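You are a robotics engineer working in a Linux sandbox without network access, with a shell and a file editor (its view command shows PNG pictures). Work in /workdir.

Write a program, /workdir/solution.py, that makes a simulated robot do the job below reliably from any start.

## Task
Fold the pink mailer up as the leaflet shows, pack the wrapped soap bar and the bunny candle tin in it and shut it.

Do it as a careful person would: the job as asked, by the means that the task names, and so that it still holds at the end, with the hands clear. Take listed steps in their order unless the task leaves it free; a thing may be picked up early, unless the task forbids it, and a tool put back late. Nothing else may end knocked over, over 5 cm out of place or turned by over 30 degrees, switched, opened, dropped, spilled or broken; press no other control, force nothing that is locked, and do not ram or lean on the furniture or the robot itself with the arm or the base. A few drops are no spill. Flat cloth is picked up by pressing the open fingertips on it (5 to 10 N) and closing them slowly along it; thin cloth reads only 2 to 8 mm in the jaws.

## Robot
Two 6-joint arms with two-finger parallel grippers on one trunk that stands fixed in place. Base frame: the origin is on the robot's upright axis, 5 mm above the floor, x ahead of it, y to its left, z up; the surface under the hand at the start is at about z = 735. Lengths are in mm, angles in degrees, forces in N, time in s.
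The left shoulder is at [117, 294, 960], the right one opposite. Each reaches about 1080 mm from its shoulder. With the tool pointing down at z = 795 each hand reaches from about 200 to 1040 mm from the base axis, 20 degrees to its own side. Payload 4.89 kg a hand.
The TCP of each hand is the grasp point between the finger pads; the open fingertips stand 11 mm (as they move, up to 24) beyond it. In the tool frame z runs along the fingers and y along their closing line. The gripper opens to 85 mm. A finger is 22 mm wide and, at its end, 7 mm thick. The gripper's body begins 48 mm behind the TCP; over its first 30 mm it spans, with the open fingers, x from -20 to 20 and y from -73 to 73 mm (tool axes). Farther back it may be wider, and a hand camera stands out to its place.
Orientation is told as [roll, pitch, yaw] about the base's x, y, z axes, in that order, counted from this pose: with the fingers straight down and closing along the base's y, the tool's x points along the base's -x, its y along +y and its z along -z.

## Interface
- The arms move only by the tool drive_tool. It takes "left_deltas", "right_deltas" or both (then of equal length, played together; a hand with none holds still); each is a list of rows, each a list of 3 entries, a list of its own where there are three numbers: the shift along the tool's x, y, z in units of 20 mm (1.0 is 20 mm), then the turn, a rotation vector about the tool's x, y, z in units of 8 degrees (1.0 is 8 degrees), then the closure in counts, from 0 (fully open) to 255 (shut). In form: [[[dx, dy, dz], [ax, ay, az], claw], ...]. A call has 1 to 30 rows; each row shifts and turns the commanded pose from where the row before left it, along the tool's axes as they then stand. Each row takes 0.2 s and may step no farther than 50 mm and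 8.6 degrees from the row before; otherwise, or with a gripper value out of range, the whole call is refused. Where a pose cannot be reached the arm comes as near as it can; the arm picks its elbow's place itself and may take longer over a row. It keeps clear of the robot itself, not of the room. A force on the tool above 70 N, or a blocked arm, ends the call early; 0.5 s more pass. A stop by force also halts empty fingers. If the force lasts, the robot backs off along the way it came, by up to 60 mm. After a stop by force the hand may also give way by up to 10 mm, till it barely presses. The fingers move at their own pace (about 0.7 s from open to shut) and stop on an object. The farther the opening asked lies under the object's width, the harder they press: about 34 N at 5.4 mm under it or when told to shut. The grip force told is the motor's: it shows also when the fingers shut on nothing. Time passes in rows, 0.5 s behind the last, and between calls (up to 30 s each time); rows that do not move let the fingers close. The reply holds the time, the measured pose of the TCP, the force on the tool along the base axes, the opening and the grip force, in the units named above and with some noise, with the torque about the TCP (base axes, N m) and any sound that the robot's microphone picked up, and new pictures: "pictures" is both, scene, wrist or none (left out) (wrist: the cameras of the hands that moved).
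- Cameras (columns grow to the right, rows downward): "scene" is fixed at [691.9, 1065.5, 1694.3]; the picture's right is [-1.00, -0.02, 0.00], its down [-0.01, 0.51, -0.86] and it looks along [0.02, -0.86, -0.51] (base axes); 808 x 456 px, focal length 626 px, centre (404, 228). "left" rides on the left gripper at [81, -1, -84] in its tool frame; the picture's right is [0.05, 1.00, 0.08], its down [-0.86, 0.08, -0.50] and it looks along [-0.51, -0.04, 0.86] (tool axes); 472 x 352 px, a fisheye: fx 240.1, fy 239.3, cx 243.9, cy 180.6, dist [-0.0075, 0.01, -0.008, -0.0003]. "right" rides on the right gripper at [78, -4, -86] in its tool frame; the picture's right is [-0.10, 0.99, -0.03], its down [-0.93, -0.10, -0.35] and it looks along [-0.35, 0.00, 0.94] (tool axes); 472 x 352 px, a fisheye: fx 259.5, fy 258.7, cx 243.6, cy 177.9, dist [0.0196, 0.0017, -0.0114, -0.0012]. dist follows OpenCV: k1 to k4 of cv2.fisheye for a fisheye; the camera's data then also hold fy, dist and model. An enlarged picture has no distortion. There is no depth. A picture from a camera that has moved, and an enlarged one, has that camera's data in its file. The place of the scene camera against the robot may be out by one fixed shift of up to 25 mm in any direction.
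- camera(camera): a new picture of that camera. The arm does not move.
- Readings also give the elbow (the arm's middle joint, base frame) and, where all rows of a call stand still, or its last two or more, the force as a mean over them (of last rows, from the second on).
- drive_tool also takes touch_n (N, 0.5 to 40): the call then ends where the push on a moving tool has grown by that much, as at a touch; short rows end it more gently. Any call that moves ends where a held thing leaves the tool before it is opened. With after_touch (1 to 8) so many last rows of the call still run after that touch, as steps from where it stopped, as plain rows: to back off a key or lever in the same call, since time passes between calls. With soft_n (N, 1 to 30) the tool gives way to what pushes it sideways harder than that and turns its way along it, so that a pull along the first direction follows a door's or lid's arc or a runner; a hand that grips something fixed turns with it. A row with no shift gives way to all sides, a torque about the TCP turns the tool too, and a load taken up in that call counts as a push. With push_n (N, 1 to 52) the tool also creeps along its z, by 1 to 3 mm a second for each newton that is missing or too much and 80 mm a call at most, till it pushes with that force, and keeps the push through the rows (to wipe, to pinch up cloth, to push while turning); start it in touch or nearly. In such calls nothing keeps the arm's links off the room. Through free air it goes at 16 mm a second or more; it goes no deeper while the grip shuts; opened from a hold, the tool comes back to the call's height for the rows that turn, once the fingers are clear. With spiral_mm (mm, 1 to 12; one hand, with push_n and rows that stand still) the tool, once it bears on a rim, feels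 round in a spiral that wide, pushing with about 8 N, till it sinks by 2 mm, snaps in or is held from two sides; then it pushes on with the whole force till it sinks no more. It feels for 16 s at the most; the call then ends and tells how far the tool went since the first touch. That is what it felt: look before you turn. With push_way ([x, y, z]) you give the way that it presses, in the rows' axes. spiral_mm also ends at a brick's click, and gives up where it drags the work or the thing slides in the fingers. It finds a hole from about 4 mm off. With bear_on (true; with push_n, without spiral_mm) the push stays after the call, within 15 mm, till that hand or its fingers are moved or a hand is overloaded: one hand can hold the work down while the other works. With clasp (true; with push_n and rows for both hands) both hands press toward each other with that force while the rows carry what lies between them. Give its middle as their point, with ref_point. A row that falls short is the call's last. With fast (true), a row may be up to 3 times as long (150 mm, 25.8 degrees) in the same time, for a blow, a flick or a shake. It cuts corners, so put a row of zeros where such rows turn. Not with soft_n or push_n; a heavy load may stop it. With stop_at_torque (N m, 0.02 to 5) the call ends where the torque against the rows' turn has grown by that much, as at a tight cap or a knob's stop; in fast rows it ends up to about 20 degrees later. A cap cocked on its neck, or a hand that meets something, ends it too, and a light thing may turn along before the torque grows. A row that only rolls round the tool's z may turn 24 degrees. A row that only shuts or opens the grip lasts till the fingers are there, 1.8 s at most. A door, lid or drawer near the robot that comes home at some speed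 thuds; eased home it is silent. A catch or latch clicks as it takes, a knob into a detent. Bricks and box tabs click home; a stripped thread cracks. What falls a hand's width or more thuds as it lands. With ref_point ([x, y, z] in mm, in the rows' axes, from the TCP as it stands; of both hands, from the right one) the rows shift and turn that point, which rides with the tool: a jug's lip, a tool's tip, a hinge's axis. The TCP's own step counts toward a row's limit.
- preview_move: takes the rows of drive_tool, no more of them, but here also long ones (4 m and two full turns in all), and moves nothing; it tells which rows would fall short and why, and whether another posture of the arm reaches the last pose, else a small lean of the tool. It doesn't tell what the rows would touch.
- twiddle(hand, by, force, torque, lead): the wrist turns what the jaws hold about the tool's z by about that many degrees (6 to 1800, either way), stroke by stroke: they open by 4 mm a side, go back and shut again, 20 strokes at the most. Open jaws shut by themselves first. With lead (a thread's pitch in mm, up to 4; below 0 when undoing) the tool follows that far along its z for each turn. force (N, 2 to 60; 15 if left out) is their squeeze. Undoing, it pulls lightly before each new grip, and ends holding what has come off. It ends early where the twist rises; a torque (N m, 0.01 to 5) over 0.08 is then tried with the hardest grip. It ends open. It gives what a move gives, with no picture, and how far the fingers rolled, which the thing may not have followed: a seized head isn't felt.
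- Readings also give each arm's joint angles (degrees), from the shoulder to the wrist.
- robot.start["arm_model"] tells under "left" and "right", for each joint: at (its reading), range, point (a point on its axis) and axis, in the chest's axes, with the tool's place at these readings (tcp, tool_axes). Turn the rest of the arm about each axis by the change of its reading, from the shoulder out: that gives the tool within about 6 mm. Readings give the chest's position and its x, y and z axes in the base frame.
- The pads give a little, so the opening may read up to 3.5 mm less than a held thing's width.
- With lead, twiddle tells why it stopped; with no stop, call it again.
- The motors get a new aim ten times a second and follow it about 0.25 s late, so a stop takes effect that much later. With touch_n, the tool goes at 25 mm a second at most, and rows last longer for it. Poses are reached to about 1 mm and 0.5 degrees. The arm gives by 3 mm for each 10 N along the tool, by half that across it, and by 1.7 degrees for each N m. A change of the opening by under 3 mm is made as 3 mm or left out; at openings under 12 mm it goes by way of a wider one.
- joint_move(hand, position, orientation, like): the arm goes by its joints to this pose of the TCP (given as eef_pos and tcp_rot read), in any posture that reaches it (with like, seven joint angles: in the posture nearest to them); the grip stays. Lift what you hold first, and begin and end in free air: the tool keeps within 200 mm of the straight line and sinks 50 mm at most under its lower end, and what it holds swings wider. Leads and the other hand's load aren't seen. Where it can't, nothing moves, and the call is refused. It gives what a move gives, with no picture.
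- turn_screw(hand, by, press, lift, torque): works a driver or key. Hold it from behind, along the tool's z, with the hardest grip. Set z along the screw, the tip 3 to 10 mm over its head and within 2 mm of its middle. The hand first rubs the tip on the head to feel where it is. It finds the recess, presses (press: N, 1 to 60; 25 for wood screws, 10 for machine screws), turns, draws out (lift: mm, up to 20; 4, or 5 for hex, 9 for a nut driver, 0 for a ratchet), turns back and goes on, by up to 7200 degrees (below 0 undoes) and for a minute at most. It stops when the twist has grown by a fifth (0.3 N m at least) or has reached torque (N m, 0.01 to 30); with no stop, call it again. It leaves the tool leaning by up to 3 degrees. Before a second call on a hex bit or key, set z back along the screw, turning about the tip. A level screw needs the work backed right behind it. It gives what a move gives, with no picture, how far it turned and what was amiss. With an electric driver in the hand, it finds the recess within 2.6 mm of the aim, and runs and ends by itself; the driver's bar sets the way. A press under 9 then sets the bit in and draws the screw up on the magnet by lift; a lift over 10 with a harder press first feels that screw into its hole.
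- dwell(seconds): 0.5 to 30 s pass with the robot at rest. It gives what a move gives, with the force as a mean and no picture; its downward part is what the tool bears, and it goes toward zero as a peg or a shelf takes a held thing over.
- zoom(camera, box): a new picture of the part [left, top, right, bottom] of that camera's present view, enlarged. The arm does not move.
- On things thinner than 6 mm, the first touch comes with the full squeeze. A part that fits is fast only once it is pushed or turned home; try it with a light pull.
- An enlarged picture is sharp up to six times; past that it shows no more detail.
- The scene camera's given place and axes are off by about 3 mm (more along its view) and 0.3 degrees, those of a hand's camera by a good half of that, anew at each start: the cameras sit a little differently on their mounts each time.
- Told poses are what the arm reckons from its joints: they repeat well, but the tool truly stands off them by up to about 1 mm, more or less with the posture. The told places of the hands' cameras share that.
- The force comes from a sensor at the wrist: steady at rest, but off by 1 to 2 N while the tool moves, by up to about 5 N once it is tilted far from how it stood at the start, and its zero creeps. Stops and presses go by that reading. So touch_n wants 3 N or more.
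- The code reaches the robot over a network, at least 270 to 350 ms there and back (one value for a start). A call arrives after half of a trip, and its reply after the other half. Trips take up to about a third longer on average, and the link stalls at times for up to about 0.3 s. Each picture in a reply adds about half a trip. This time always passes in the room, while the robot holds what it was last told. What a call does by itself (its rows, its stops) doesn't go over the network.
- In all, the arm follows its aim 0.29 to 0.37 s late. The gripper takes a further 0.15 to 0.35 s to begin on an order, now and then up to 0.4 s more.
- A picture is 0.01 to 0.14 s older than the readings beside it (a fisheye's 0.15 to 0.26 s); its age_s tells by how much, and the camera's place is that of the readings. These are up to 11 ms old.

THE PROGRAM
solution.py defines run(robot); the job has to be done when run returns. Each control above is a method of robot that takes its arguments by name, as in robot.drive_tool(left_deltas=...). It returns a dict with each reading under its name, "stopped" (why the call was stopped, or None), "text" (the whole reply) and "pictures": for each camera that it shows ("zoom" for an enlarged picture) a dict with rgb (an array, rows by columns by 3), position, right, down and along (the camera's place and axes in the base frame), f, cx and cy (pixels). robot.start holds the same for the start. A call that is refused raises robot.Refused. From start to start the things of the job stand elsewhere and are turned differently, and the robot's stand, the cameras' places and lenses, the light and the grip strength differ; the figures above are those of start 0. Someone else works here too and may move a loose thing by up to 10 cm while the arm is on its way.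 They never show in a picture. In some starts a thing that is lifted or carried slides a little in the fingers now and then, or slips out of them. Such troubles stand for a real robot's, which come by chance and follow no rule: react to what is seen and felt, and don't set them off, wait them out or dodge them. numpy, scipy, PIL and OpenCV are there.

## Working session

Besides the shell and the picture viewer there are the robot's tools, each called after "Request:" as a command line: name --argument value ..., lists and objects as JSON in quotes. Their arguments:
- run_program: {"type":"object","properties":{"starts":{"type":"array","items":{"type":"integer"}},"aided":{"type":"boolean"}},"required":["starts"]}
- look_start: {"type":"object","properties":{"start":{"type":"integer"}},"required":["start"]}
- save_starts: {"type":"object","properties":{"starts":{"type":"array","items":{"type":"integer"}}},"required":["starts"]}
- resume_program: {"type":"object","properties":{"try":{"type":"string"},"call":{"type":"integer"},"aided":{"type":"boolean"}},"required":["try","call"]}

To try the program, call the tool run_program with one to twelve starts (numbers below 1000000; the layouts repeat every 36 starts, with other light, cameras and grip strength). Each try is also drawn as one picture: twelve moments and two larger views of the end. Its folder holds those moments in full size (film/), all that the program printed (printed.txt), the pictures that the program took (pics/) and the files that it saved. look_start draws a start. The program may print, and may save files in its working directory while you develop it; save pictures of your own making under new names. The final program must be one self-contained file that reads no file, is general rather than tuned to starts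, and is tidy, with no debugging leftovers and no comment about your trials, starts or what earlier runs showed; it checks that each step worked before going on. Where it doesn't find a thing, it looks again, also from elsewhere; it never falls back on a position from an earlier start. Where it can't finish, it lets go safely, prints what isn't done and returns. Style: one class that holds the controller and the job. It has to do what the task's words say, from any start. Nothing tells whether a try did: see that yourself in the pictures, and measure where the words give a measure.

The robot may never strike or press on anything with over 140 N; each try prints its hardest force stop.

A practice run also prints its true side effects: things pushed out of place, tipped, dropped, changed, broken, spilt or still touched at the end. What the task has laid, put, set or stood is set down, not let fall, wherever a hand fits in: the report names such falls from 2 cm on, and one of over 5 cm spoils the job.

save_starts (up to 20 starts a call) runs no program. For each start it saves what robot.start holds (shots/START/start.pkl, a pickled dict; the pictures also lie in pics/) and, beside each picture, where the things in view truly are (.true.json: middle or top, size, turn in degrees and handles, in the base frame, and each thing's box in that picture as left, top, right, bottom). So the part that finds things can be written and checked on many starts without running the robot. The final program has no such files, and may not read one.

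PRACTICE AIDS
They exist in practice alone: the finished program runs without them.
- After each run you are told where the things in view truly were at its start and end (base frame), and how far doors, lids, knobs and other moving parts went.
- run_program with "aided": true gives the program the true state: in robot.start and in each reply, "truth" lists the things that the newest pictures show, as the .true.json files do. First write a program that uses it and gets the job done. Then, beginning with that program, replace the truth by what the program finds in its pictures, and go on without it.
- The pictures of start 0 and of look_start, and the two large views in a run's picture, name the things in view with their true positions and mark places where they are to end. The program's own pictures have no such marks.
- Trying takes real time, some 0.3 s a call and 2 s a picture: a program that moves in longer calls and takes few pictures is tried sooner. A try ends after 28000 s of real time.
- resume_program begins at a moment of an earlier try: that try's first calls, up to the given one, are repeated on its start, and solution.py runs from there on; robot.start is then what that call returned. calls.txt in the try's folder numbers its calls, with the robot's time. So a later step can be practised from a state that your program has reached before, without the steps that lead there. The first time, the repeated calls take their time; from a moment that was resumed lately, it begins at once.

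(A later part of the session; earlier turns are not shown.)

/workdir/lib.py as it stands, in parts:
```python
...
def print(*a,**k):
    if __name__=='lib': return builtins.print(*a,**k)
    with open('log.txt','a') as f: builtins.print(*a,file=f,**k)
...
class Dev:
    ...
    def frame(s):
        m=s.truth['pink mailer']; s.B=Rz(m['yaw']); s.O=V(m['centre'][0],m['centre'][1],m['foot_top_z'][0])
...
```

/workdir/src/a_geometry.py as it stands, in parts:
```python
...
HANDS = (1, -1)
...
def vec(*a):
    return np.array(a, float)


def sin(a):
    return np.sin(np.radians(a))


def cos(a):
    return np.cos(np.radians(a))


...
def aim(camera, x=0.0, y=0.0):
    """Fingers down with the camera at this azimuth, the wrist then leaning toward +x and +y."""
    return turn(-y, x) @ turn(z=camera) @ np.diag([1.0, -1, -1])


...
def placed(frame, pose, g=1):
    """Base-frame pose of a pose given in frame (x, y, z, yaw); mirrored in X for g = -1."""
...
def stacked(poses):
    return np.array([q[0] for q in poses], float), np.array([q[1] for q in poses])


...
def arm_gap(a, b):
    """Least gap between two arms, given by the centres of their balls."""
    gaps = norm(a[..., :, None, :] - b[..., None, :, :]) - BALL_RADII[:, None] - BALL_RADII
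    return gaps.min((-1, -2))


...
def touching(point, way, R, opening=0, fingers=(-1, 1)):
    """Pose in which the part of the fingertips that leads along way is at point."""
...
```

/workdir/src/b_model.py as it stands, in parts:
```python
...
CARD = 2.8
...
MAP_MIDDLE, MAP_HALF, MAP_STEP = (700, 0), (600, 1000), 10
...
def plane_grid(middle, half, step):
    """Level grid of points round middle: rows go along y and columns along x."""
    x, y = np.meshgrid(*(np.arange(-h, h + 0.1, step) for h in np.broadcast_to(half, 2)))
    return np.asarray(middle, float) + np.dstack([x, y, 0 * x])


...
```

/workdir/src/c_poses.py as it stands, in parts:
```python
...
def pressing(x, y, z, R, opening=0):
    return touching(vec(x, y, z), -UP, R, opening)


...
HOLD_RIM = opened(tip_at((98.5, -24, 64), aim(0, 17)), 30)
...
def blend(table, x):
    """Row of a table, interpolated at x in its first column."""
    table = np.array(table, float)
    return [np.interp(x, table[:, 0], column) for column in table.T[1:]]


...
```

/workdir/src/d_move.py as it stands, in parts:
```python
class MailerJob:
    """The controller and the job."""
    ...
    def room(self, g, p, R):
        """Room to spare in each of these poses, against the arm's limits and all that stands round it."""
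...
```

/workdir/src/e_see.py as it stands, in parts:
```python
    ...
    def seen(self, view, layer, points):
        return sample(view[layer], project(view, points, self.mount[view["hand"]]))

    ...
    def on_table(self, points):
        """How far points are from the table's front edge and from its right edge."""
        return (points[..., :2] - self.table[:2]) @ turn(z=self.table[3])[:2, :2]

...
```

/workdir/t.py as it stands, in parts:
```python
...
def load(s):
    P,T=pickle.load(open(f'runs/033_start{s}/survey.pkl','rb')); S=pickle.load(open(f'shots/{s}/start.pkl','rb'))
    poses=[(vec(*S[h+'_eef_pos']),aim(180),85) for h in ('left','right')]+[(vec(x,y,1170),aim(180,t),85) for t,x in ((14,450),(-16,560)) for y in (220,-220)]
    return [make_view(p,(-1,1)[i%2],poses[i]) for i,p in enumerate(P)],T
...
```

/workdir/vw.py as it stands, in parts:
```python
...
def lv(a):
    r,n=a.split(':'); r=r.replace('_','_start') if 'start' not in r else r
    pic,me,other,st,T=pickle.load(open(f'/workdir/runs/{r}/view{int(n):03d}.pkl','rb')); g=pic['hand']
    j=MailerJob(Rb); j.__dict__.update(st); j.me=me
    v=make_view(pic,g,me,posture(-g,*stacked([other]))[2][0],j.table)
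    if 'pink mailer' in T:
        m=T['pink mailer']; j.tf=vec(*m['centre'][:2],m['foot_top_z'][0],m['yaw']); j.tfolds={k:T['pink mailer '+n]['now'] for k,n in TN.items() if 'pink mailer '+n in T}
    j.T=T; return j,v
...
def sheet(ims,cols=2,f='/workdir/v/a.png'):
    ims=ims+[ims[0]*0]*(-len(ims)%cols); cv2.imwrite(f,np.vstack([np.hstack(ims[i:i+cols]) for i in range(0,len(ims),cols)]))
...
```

Request:
run_program --starts '[1038,1035,1018]' --aided true

```text
start 1038: the program ran to its end; ended at 756 s after 302 calls; force stops 0; side effects: gift mailer left side is still touched; gift mailer left roll is still touched; picture: runs/061_start1038/film.png
truly, at the start (base frame, mm): pink mailer middle [688.0, -288.0, 739.0], turned 128.0 degrees; wrapped soap bar middle [738.0, -579.0, 748.0], turned -118.0 degrees; pink mailer inside top [685.0, -291.0, 741.0], turned 128.0 degrees; bunny candle tin middle [682.0, 16.0, 747.0], turned 39.0 degrees; pink mailer tuck flap middle [496.0, -436.0, 739.0], turned to -0.0 degrees (shut 90.0, open 0.0); pink mailer lid middle [558.0, -388.0, 739.0], turned to -0.0 degrees (shut 90.0, open 0.0); flowered carousel column middle [697.0, 308.0, 797.0], turned -88.0 degrees; pink mailer left lid wing middle [622.0, -472.0, 739.0], turned to 0.0 degrees (shut 90.0, open 0.0); striped carousel roof middle [823.0, 200.0, 760.0], turned -97.0 degrees; pink mailer right lid wing middle [494.0, -305.0, 739.0], turned to 0.0 degrees (shut 90.0, open 0.0); pink mailer right inner wall middle [570.0, -135.0, 739.0], turned to -0.0 degrees (shut 90.0, open 0.0); pink mailer right front ear middle [684.0, -149.0, 739.0], turned to -0.0 degrees (shut 90.0, open 0.0); pink mailer right wall top middle [590.0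, -161.0, 739.0], turned to -0.0 degrees (shut 90.0, open 0.0); pink mailer back wall middle [622.0, -339.0, 739.0], turned to -0.0 degrees (shut 90.0, open 0.0); pink mailer right outer wall middle [612.0, -189.0, 739.0], turned to -0.0 degrees (shut 90.0, open 0.0); pink mailer left back ear middle [692.0, -427.0, 739.0], turned to 0.0 degrees (shut 90.0, open 0.0)
truly, at the end (base frame, mm): pink mailer middle [460.0, -220.0, 739.0], turned -149.0 degrees; wrapped soap bar middle [501.0, -204.0, 751.0], turned -60.0 degrees; pink mailer inside top [462.0, -224.0, 741.0], turned -149.0 degrees; bunny candle tin middle [435.0, -240.0, 750.0], turned -20.0 degrees; pink mailer left wall top middle [538.0, -174.0, 802.0], turned to 94.0 degrees (shut 90.0, open 0.0); pink mailer left outer wall middle [541.0, -172.0, 771.0], turned to 89.6 degrees (shut 90.0, open 0.0); pink mailer left inner wall middle [535.0, -176.0, 771.0], turned to 85.3 degrees (shut 90.0, open 0.0); pink mailer left lid wing middle [576.0, -209.0, 852.0], turned to 0.2 degrees (shut 90.0, open 0.0); pink mailer front wall middle [434.0, -176.0, 770.0], turned to 89.5 degrees (shut 90.0, open 0.0); pink mailer lid middle [485.0, -263.0, 852.0], turned to 1.4 degrees (shut 90.0, open 0.0); pink mailer back wall middle [487.0, -264.0, 771.0], turned to 90.7 degrees (shut 90.0, open 0.0); pink mailer right lid wing middle [395.0, -316.0, 852.0], turned to 1.5 degrees (shut 90.0, open 0.0); pink mailer tuck flap middle [477.0, -248.0, 925.0], turned to 30.5 degrees (shut 90.0, open 0.0); pink mailer right wall top middle [383.0, -267.0, 802.0], turned to 92.8 degrees (shut 90.0, open 0.0); pink mailer right inner wall middle [386.0, -265.0, 771.0], turned to 86.5 degrees (shut 90.0, open 0.0); pink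 mailer right outer wall middle [380.0, -268.0, 771.0], turned to 89.6 degrees (shut 90.0, open 0.0)
truly, parts that move: pink mailer tuck flap turns from 90 (shut) to 0 (open) degrees: -0 at the start, -0 to 66.6 on the way, 30.5 at the end; pink mailer lid turns from 90 (shut) to 0 (open) degrees: -0 at the start, -0 to 10.4 on the way, 1.4 at the end; pink mailer left lid wing turns from 90 (shut) to 0 (open) degrees: 0 at the start, 0 to 0.2 on the way, 0.2 at the end; pink mailer right lid wing turns from 90 (shut) to 0 (open) degrees: 0 at the start, 0 to 1.5 on the way, 1.5 at the end; pink mailer right inner wall turns from 90 (shut) to 0 (open) degrees: -0 at the start, -0 to 104.8 on the way, 86.5 at the end; pink mailer right front ear turns from 90 (shut) to 0 (open) degrees: -0 at the start, -19.7 to 161.2 on the way, 89.4 at the end; pink mailer right wall top turns from 90 (shut) to 0 (open) degrees: -0 at the start, -0.7 to 97.8 on the way, 92.8 at the end; pink mailer back wall turns from 90 (shut) to 0 (open) degrees: -0 at the start, -0 to 145 on the way, 90.7 at the end
Could not fold the lid's right wing: the fingers have caught on the wing.
Could not fold the lid's right wing: a move was stopped (refused: row 1 steps farther than a row can; nothing moved).
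Could not fold the lid's right wing: a move was stopped (refused: row 1 steps farther than a row can; nothing moved).

start 1035: the program ran to its end; ended at 809 s after 295 calls; force stops 0; side effects: none; picture: runs/061_start1035/film.png
truly, at the start (base frame, mm): pink mailer middle [702.0, -160.0, 739.0], turned -44.0 degrees; wrapped soap bar middle [824.0, -507.0, 747.0], turned -52.0 degrees; pink mailer inside top [705.0, -157.0, 740.0], turned -44.0 degrees; bunny candle tin middle [757.0, 184.0, 747.0], turned -170.0 degrees; pink mailer left lid wing middle [740.0, 31.0, 739.0], turned to 0.0 degrees (shut 90.0, open 0.0); pink mailer left back ear middle [677.0, -23.0, 739.0], turned to 0.0 degrees (shut 90.0, open 0.0); pink mailer left inner wall middle [562.0, -26.0, 739.0], turned to -0.0 degrees (shut 90.0, open 0.0); pink mailer left wall top middle [587.0, -49.0, 739.0], turned to -0.0 degrees (shut 90.0, open 0.0); pink mailer left outer wall middle [612.0, -73.0, 739.0], turned to -0.0 degrees (shut 90.0, open 0.0); pink mailer lid middle [816.0, -41.0, 739.0], turned to -0.0 degrees (shut 90.0, open 0.0); pink mailer back wall middle [760.0, -100.0, 739.0], turned to -0.0 degrees (shut 90.0, open 0.0); pink mailer tuck flap middle [870.0, 15.0, 739.0], turned to -0.0 degrees (shut 90.0, open 0.0); pink mailer left front ear middle [564.0, -141.0, 739.0], turned to -0.0 degrees (shut 90.0, open 0.0); pink mailer right front ear middle [727.0, -297.0, 739.0], turned to -0.0 degrees (shut 90.0, open 0.0); striped carousel roof middle [811.0, 316.0, 760.0], turned -102.0 degrees; pink mailer front wall middle [645.0, -220.0, 739.0], turned to 0.0 degrees (shut 90.0, open 0.0)
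truly, at the end (base frame, mm): pink mailer right wall top middle [568.0, -144.0, 802.0], turned to 91.5 degrees (shut 90.0, open 0.0); pink mailer left wall top middle [564.0, 37.0, 802.0], turned to 93.0 degrees (shut 90.0, open 0.0); pink mailer right lid wing middle [569.0, -134.0, 777.0], turned to 93.8 degrees (shut 90.0, open 0.0); pink mailer left lid wing middle [566.0, 27.0, 777.0], turned to 93.9 degrees (shut 90.0, open 0.0); pink mailer right outer wall middle [568.0, -147.0, 771.0], turned to 89.6 degrees (shut 90.0, open 0.0); pink mailer left outer wall middle [564.0, 40.0, 771.0], turned to 89.6 degrees (shut 90.0, open 0.0); pink mailer right inner wall middle [568.0, -140.0, 771.0], turned to 87.8 degrees (shut 90.0, open 0.0); pink mailer left inner wall middle [565.0, 33.0, 771.0], turned to 86.4 degrees (shut 90.0, open 0.0); pink mailer lid middle [566.0, -53.0, 800.0], turned to 91.4 degrees (shut 90.0, open 0.0); pink mailer front wall middle [514.0, -54.0, 770.0], turned to 89.2 degrees (shut 90.0, open 0.0); pink mailer back wall middle [617.0, -53.0, 770.0], turned to 91.2 degrees (shut 90.0, open 0.0); striped carousel roof middle [811.0, 316.0, 760.0], turned -102.0 degrees
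truly, parts that move: pink mailer left lid wing turns from 90 (shut) to 0 (open) degrees: 0 at the start, -1.3 to 163.3 on the way, 93.9 at the end; pink mailer left back ear turns from 90 (shut) to 0 (open) degrees: 0 at the start, -43.3 to 157.7 on the way, 89.5 at the end; pink mailer left inner wall turns from 90 (shut) to 0 (open) degrees: -0 at the start, -0 to 132 on the way, 86.4 at the end; pink mailer left wall top turns from 90 (shut) to 0 (open) degrees: -0 at the start, -0.8 to 94.9 on the way, 93 at the end; pink mailer left outer wall turns from 90 (shut) to 0 (open) degrees: -0 at the start, -0.1 to 90.5 on the way, 89.6 at the end; pink mailer lid turns from 90 (shut) to 0 (open) degrees: -0 at the start, -8.8 to 91.4 on the way, 91.4 at the end; pink mailer back wall turns from 90 (shut) to 0 (open) degrees: -0 at the start, -0 to 151.9 on the way, 91.2 at the end; pink mailer tuck flap turns from 90 (shut) to 0 (open) degrees: -0 at the start, -0 to 117.8 on the way, 88.2 at the end
The mailer is packed and shut.

start 1018: the program ran to its end; ended at 914 s after 347 calls; force stops 0; side effects: none; picture: runs/061_start1018/film.png
truly, at the start (base frame, mm): pink mailer middle [671.0, -468.0, 748.0], turned 63.0 degrees; wrapped soap bar middle [712.0, -105.0, 756.0], turned 107.0 degrees; pink mailer inside top [668.0, -466.0, 750.0], turned 63.0 degrees; bunny candle tin middle [809.0, -690.0, 756.0], turned -17.0 degrees; pink mailer left lid wing middle [477.0, -486.0, 748.0], turned to 0.0 degrees (shut 90.0, open 0.0); pink mailer tuck flap middle [456.0, -357.0, 748.0], turned to -0.0 degrees (shut 90.0, open 0.0); pink mailer lid middle [525.0, -393.0, 748.0], turned to -0.0 degrees (shut 90.0, open 0.0); pink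 mailer left back ear middle [547.0, -531.0, 748.0], turned to 0.0 degrees (shut 90.0, open 0.0); pink mailer back wall middle [598.0, -430.0, 748.0], turned to -0.0 degrees (shut 90.0, open 0.0); pink mailer right lid wing middle [574.0, -299.0, 748.0], turned to 0.0 degrees (shut 90.0, open 0.0); pink mailer left outer wall middle [614.0, -579.0, 748.0], turned to -0.0 degrees (shut 90.0, open 0.0); pink mailer left wall top middle [598.0, -610.0, 748.0], turned to -0.0 degrees (shut 90.0, open 0.0); flowered carousel column middle [775.0, 251.0, 803.0], turned -102.0 degrees; pink mailer left inner wall middle [582.0, -640.0, 748.0], turned to -0.0 degrees (shut 90.0, open 0.0); pink mailer right back ear middle [651.0, -331.0, 748.0], turned to 0.0 degrees (shut 90.0, open 0.0)
truly, at the end (base frame, mm): pink mailer left wall top middle [535.0, -116.0, 811.0], turned to 92.8 degrees (shut 90.0, open 0.0); pink mailer right wall top middle [546.0, -296.0, 811.0], turned to 92.3 degrees (shut 90.0, open 0.0); pink mailer left lid wing middle [537.0, -126.0, 786.0], turned to 94.8 degrees (shut 90.0, open 0.0); pink mailer right lid wing middle [547.0, -286.0, 786.0], turned to 94.8 degrees (shut 90.0, open 0.0); pink mailer left outer wall middle [535.0, -112.0, 780.0], turned to 89.6 degrees (shut 90.0, open 0.0); pink mailer right outer wall middle [546.0, -299.0, 780.0], turned to 89.6 degrees (shut 90.0, open 0.0); pink mailer left inner wall middle [535.0, -120.0, 780.0], turned to 86.5 degrees (shut 90.0, open 0.0); pink mailer right inner wall middle [546.0, -292.0, 780.0], turned to 87.0 degrees (shut 90.0, open 0.0); pink mailer lid middle [541.0, -206.0, 809.0], turned to 91.4 degrees (shut 90.0, open 0.0); pink mailer front wall middle [489.0, -209.0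, 779.0], turned to 89.2 degrees (shut 90.0, open 0.0); pink mailer back wall middle [591.0, -203.0, 780.0], turned to 91.2 degrees (shut 90.0, open 0.0); striped carousel roof middle [811.0, 76.0, 771.0], turned -119.0 degrees
truly, parts that move: pink mailer left lid wing turns from 90 (shut) to 0 (open) degrees: 0 at the start, -1.5 to 164.5 on the way, 94.8 at the end; pink mailer tuck flap turns from 90 (shut) to 0 (open) degrees: -0 at the start, -0 to 118.7 on the way, 88.2 at the end; pink mailer lid turns from 90 (shut) to 0 (open) degrees: -0 at the start, -6.8 to 91.4 on the way, 91.4 at the end; pink mailer left back ear turns from 90 (shut) to 0 (open) degrees: 0 at the start, -47.8 to 158.6 on the way, 89.5 at the end; pink mailer back wall turns from 90 (shut) to 0 (open) degrees: -0 at the start, -0 to 153.2 on the way, 91.2 at the end; pink mailer right lid wing turns from 90 (shut) to 0 (open) degrees: 0 at the start, 0 to 166.5 on the way, 94.8 at the end; pink mailer left outer wall turns from 90 (shut) to 0 (open) degrees: -0 at the start, -0.1 to 90.5 on the way, 89.6 at the end; pink mailer left wall top turns from 90 (shut) to 0 (open) degrees: -0 at the start, -0.8 to 94 on the way, 92.8 at the end
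Could not find the things: the soap and the tin were not both found.
Could not find the things: the soap and the tin were not both found.
Could not find the things: the soap and the tin were not both found.
The mailer is packed and shut.
```

```bash
cd /workdir && ./L 1038 13 | grep -v scan | cut -c1-170 | head -32; ./L 1038 3 | head -14 | cut -c1-170; grep -h -E "lift_flap:1179" runs/06[1]*/log.txt runs/059*/log.txt | grep -oE 'F\[[^]]*\]' | tr -d 'F[]' | awk '{printf "%d ", sqrt($1*$1+$2*$2+$3*$3)}'
```

```text
## /workdir/runs/061_start1038
== 13 fold the lid's right wing #0 call 237 t624 cpu24 [529.2 -210.6 737.3 -103.2]
 fit#240 n2 q0.99 ld:0 | P@[0.6 -0.4 1.7] y0.2 t0 lfe=89 liw=85 low=90 lwt=94 rfe=89 riw=86 row=90 rwt=93 tf=30
#243 hold:730 l e[1 1 10] F[0 -3 20] o32 
#244 hold:735 l e[1 2 16] F[-1 -3 32] o32 
 fit#245 n1 q0.98 ld:1 | P@[0.3 -1. 1.7] y0.5 t0 bw=90 fw=89 lbe=90 lfe=90 liw=85 low=90 lwt=94 rwt=93 tf=30
 ! 247 stopped in row 8 (right hand): the force on the tool changed by as muc
#248 fold_wing:1501 l e[-1 1 2] F[-6 -2 8] o35 B@[41.9 -23.8 12.7] y113.3 t0 P@[7.3 -16.6 1.7] y-16.7 t0 l=8 W@[-29.4 -0.6 13.7] y72.3 t0 
FAIL 13 RuntimeError('the fingers have caught on the wing')
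#249 withdraw:758 r e[0 0 0] F[-2 0 -2] o0 B@[43.3 -29.6 12.7] y110.3 t0 P@[9.2 -20.2 1.7] y-19.7 t0 l=2 W@[-26.8 -3. 13.7] y70.3 t0 
 ! 251 stopped in row 3 (left hand): the held thing left the tool; the comman
#252 withdraw:758 l e[0 0 0] F[1 -1 0] o30 P@[10.6 -21.9 1.7] y-18.7 t0 W@[-25.3 -4.7 13.7] y70.3 t0 
 fit#256 n2 q0.94 ld:3 | P@[0.4 -0.6 1.7] y-0.5 t0 lfe=89 liw=85 low=90 lwt=94 rbe=90 riw=86 row=90 rwt=93 tf=30
== 13 fold the lid's right wing #1 call 256 t664 cpu26 [506.7 -216. 737.3 -121.5]
 fit#259 n2 q0.86 ld:3 | P@[0.3 -0.9 1.7] y-0.3 t0 lfe=89 liw=85 low=90 lwt=94 rfe=89 riw=86 row=90 rwt=93 tf=30
#262 hold:730 l e[1 0 10] F[0 -5 21] o32 
#263 hold:735 l e[1 2 16] F[1 -3 34] o33 
 fit#264 n1 q0.78 ld:3 | P@[-0.1 -1.2 1.7] y-0.1 t0 bw=91 fw=89 lbe=90 lfe=89 liw=85 low=90 lwt=94 rwt=93 tf=30
#265 fold_wing:1500 r e[0 0 1] F[-1 0 0] o0 B@[35.7 2.2 12.7] y129.8 t0 
 ! 266 stopped in row 6 (left hand): the held thing left the tool; the comman
#267 fold_wing:1501 l e[0 0 1] F[0 -1 6] o34 B@[42.9 -22.7 12.7] y113.8 t0 P@[8.7 -16.9 1.7] y-17.2 t0 W@[-27.9 0.5 13.7] y72.8 t0 
FAIL 13 RuntimeError('a move was stopped (refused: row 1 steps farther than a row can; nothing moved)')
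#269 withdraw:758 r e[-1 -1 -1] F[-1 0 -1] o0 B@[46.2 -24.2 12.7] y113.8 t0 P@[12.8 -17.8 1.7] y-16.2 t0 W@[-26. -0.7 13.7] y72.8 t0 
#270 rise:703 r e[0 -1 0] F[-1 0 -1] o0 B@[49.8 -24.3 12.7] y115.8 t0 P@[16.1 -19.3 1.7] y-14.2 t0 W@[-22.2 -3.1 13.7] y74.8 t0 
 fit#275 n2 q0.97 ld:3 | P@[-0. -0.6 1.7] y-0.6 t0 lfe=89 liw=85 low=90 lwt=94 rbe=90 riw=86 row=90 rwt=93 tf=30
== 13 fold the lid's right wing #2 call 275 t702 cpu28 [482.4 -220.4 737.3 -135.4]
 fit#278 n2 q0.98 ld:3 | P@[0. -1. 1.7] y-0.4 t0 lfe=89 liw=85 low=90 lwt=94 rfe=89 riw=86 row=90 rwt=93 tf=30
#281 hold:730 l e[-1 0 9] F[1 -2 21] o32 
#282 hold:735 l e[-2 1 15] F[1 -3 34] o33 
 fit#283 n1 q0.94 ld:3 | P@[1. -0.2 1.7] y-0.3 t0 bw=91 fw=90 lbe=90 lfe=89 liw=85 low=90 lwt=94 rwt=93 tf=30
#284 fold_wing:1500 r e[0 0 0] F[-1 0 0] o0 ROOM-353
 ! 285 stopped in row 5 (left hand): the held thing left the tool; the comman
## /workdir/runs/061_start1038
== 3 measure the mailer's place #0 call 40 t102 cpu8 [548.4 -213.1 737.3 -98.2]
 fit#55 n6 q0.98 ft:88 | P@[-0.1 -0.8 1.7] y0.2 t0 fw=86 lfe=-6 rfe=-6 [0.9 2.5 -1. 0. -0.1 -0.1] [-0.9 -1.2 3.2 -0.1 0. -0. ]
== 4 curl the tuck flap #0 call 55 t140 cpu9 [546.8 -213.2 737.3 -98.2]
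#58 hold:730 l e[1 -1 15] F[-3 -4 28] o85 
#59 hold:735 l e[2 0 24] F[-3 -3 44] o85 
#60 hold:735 l e[3 1 26] F[-3 -2 48] o85 
 scan ft 87
 fit#61 n1 q0.98 ft:88 | P@[-0.1 -0.9 1.7] y0.1 t0 fw=86 lfe=-6 rfe=-6
#63 lift_flap:1163 r e[1 0 3] F[1 -2 6] o0 
#64 lift_flap:1169 r e[1 4 3] F[-1 12 3] o0 
#65 lift_flap:1171 r e[3 8 5] F[3 21 4] o0 P@[0.6 -5.8 1.7] y0.2 t0 l=7 tf=16 
#66 lift_flap:1174 r e[1 -1 0] F[0 0 0] o0 l=0 tf=13 
#68 lift_flap:1179 r e[1 1 1] F[0 4 1] o0 l=5 tf=67 
5 4 3 3 8 3 2 2 6 4 2 3 5 3 2 3 6 4 2 3 6 5 3 1 6 4 2 3 6 4 3 2 7 5 3 3 6 4 4 4 6 4 3 4 7 3 2 2 6 4 3 2 
```

```bash
cd /workdir && export OMP_NUM_THREADS=1 OPENBLAS_NUM_THREADS=1; cat > t27.py <<'E'
exec(open('/workdir/vw.py').read().split("if __name__")[0])
def wp(angle,last):
    R = aim(-90, *blend([(-20, 20, 8), (0, 20, 5), (45, 26, 5), (90, 30, -15), (120, 20, -32), (170, last, -38)], angle))
    along, way = vec(cos(angle), -sin(angle), 0), vec(-sin(angle), -cos(angle), 0)
    hinge = vec(82, np.interp(angle, (-20, 0, 60, 120, 160), (55, 46, 44, 54, 60)), 112)
    return touching(hinge + 42 * along - CARD / 2 * way, way, R)
J=[]
for d in sorted(glob.glob('runs/0[56]*/state13.pkl'))[-40:]:
    st,n=pickle.load(open(d,'rb')); j=MailerJob(Rb); j.__dict__.update(st)
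    solid=np.arange(0,700,MAP_STEP)[:,None,None]<j.heights; solid[0,0,0]=True; j.distances=(ndimage.distance_transform_edt(~solid)-.5)*MAP_STEP; J.append(j)
for nm,H in (('rim',HOLD_RIM),('corner',pressing(54,-36,65,aim(-67),72))):
  for last in (3,12,18):
    o=[]
    for j in J:
      for g in HANDS:
        r,b=j.room(g,*stacked([placed(j.frame,wp(a,last),g) for a in (120,135,150,158)])); r2,b2=j.room(-g,*stacked([placed(j.frame,H,-g)]))
        o.append((r.min(),r2.min(),arm_gap(b,b2).min()))
    print(nm,last,np.percentile(o,[0,10,50],axis=0).T.ravel())
E
python3 t27.py; python3 t21.py; cat > t28.py <<'E'
exec(open('/workdir/vw.py').read().split("if __name__")[0])
st,n=pickle.load(open('runs/061_start1018/fail8.pkl','rb')); V=[lv(f'061_1018:{k}') for k in (1,2,4,5,7,8)]
j=V[-1][0]; j.__dict__.update(st); print(j.table,j.items,j.on_table(vec(809,-690)))
for f in sorted(glob.glob('runs/061_start1018/fail*.pkl'))+['runs/061_start1018/state1.pkl']: print(pickle.load(open(f,'rb'))[0]['table'])
grid=plane_grid((*j.frame[:2],j.frame[2]+19),700,4)
sheet([np.clip(np.exp(np.nan_to_num(j.seen(v,'colour',grid)))-6,0,255)[...,::-1].astype(np.uint8) for _,v in V],3)
E
python3 t28.py
```

```text
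rim 3 [ 39.9  66.1 118.2  73.2 109.9 137.   62.9  62.9  62.9]
rim 12 [ 39.9  65.5 118.7  73.2 109.9 137.   71.1  71.1  71.1]
rim 18 [ 39.9  63.9 117.3  73.2 109.9 137.   76.8  76.8  76.8]
corner 3 [ 39.9  66.1 118.2 142.5 158.6 188.9   5.5   5.5   5.5]
corner 12 [ 39.9  65.5 118.7 142.5 158.6 188.9  12.4  12.4  12.4]
corner 18 [ 39.9  63.9 117.3 142.5 158.6 188.9  17.   17.   17. ]
409 91
[ 272.9 -735.8  748.4  -12.5] {'tin': array([ 806.9, -682.3,  748.4,    0. ])} [513.4 160.8]
[ 268.6 -729.   749.5  -13. ]
[ 268.9 -729.   748.8  -13. ]
[ 272.9 -735.8  748.4  -12.5]
[ 273.9 -732.5  747.9  -12.5]
```

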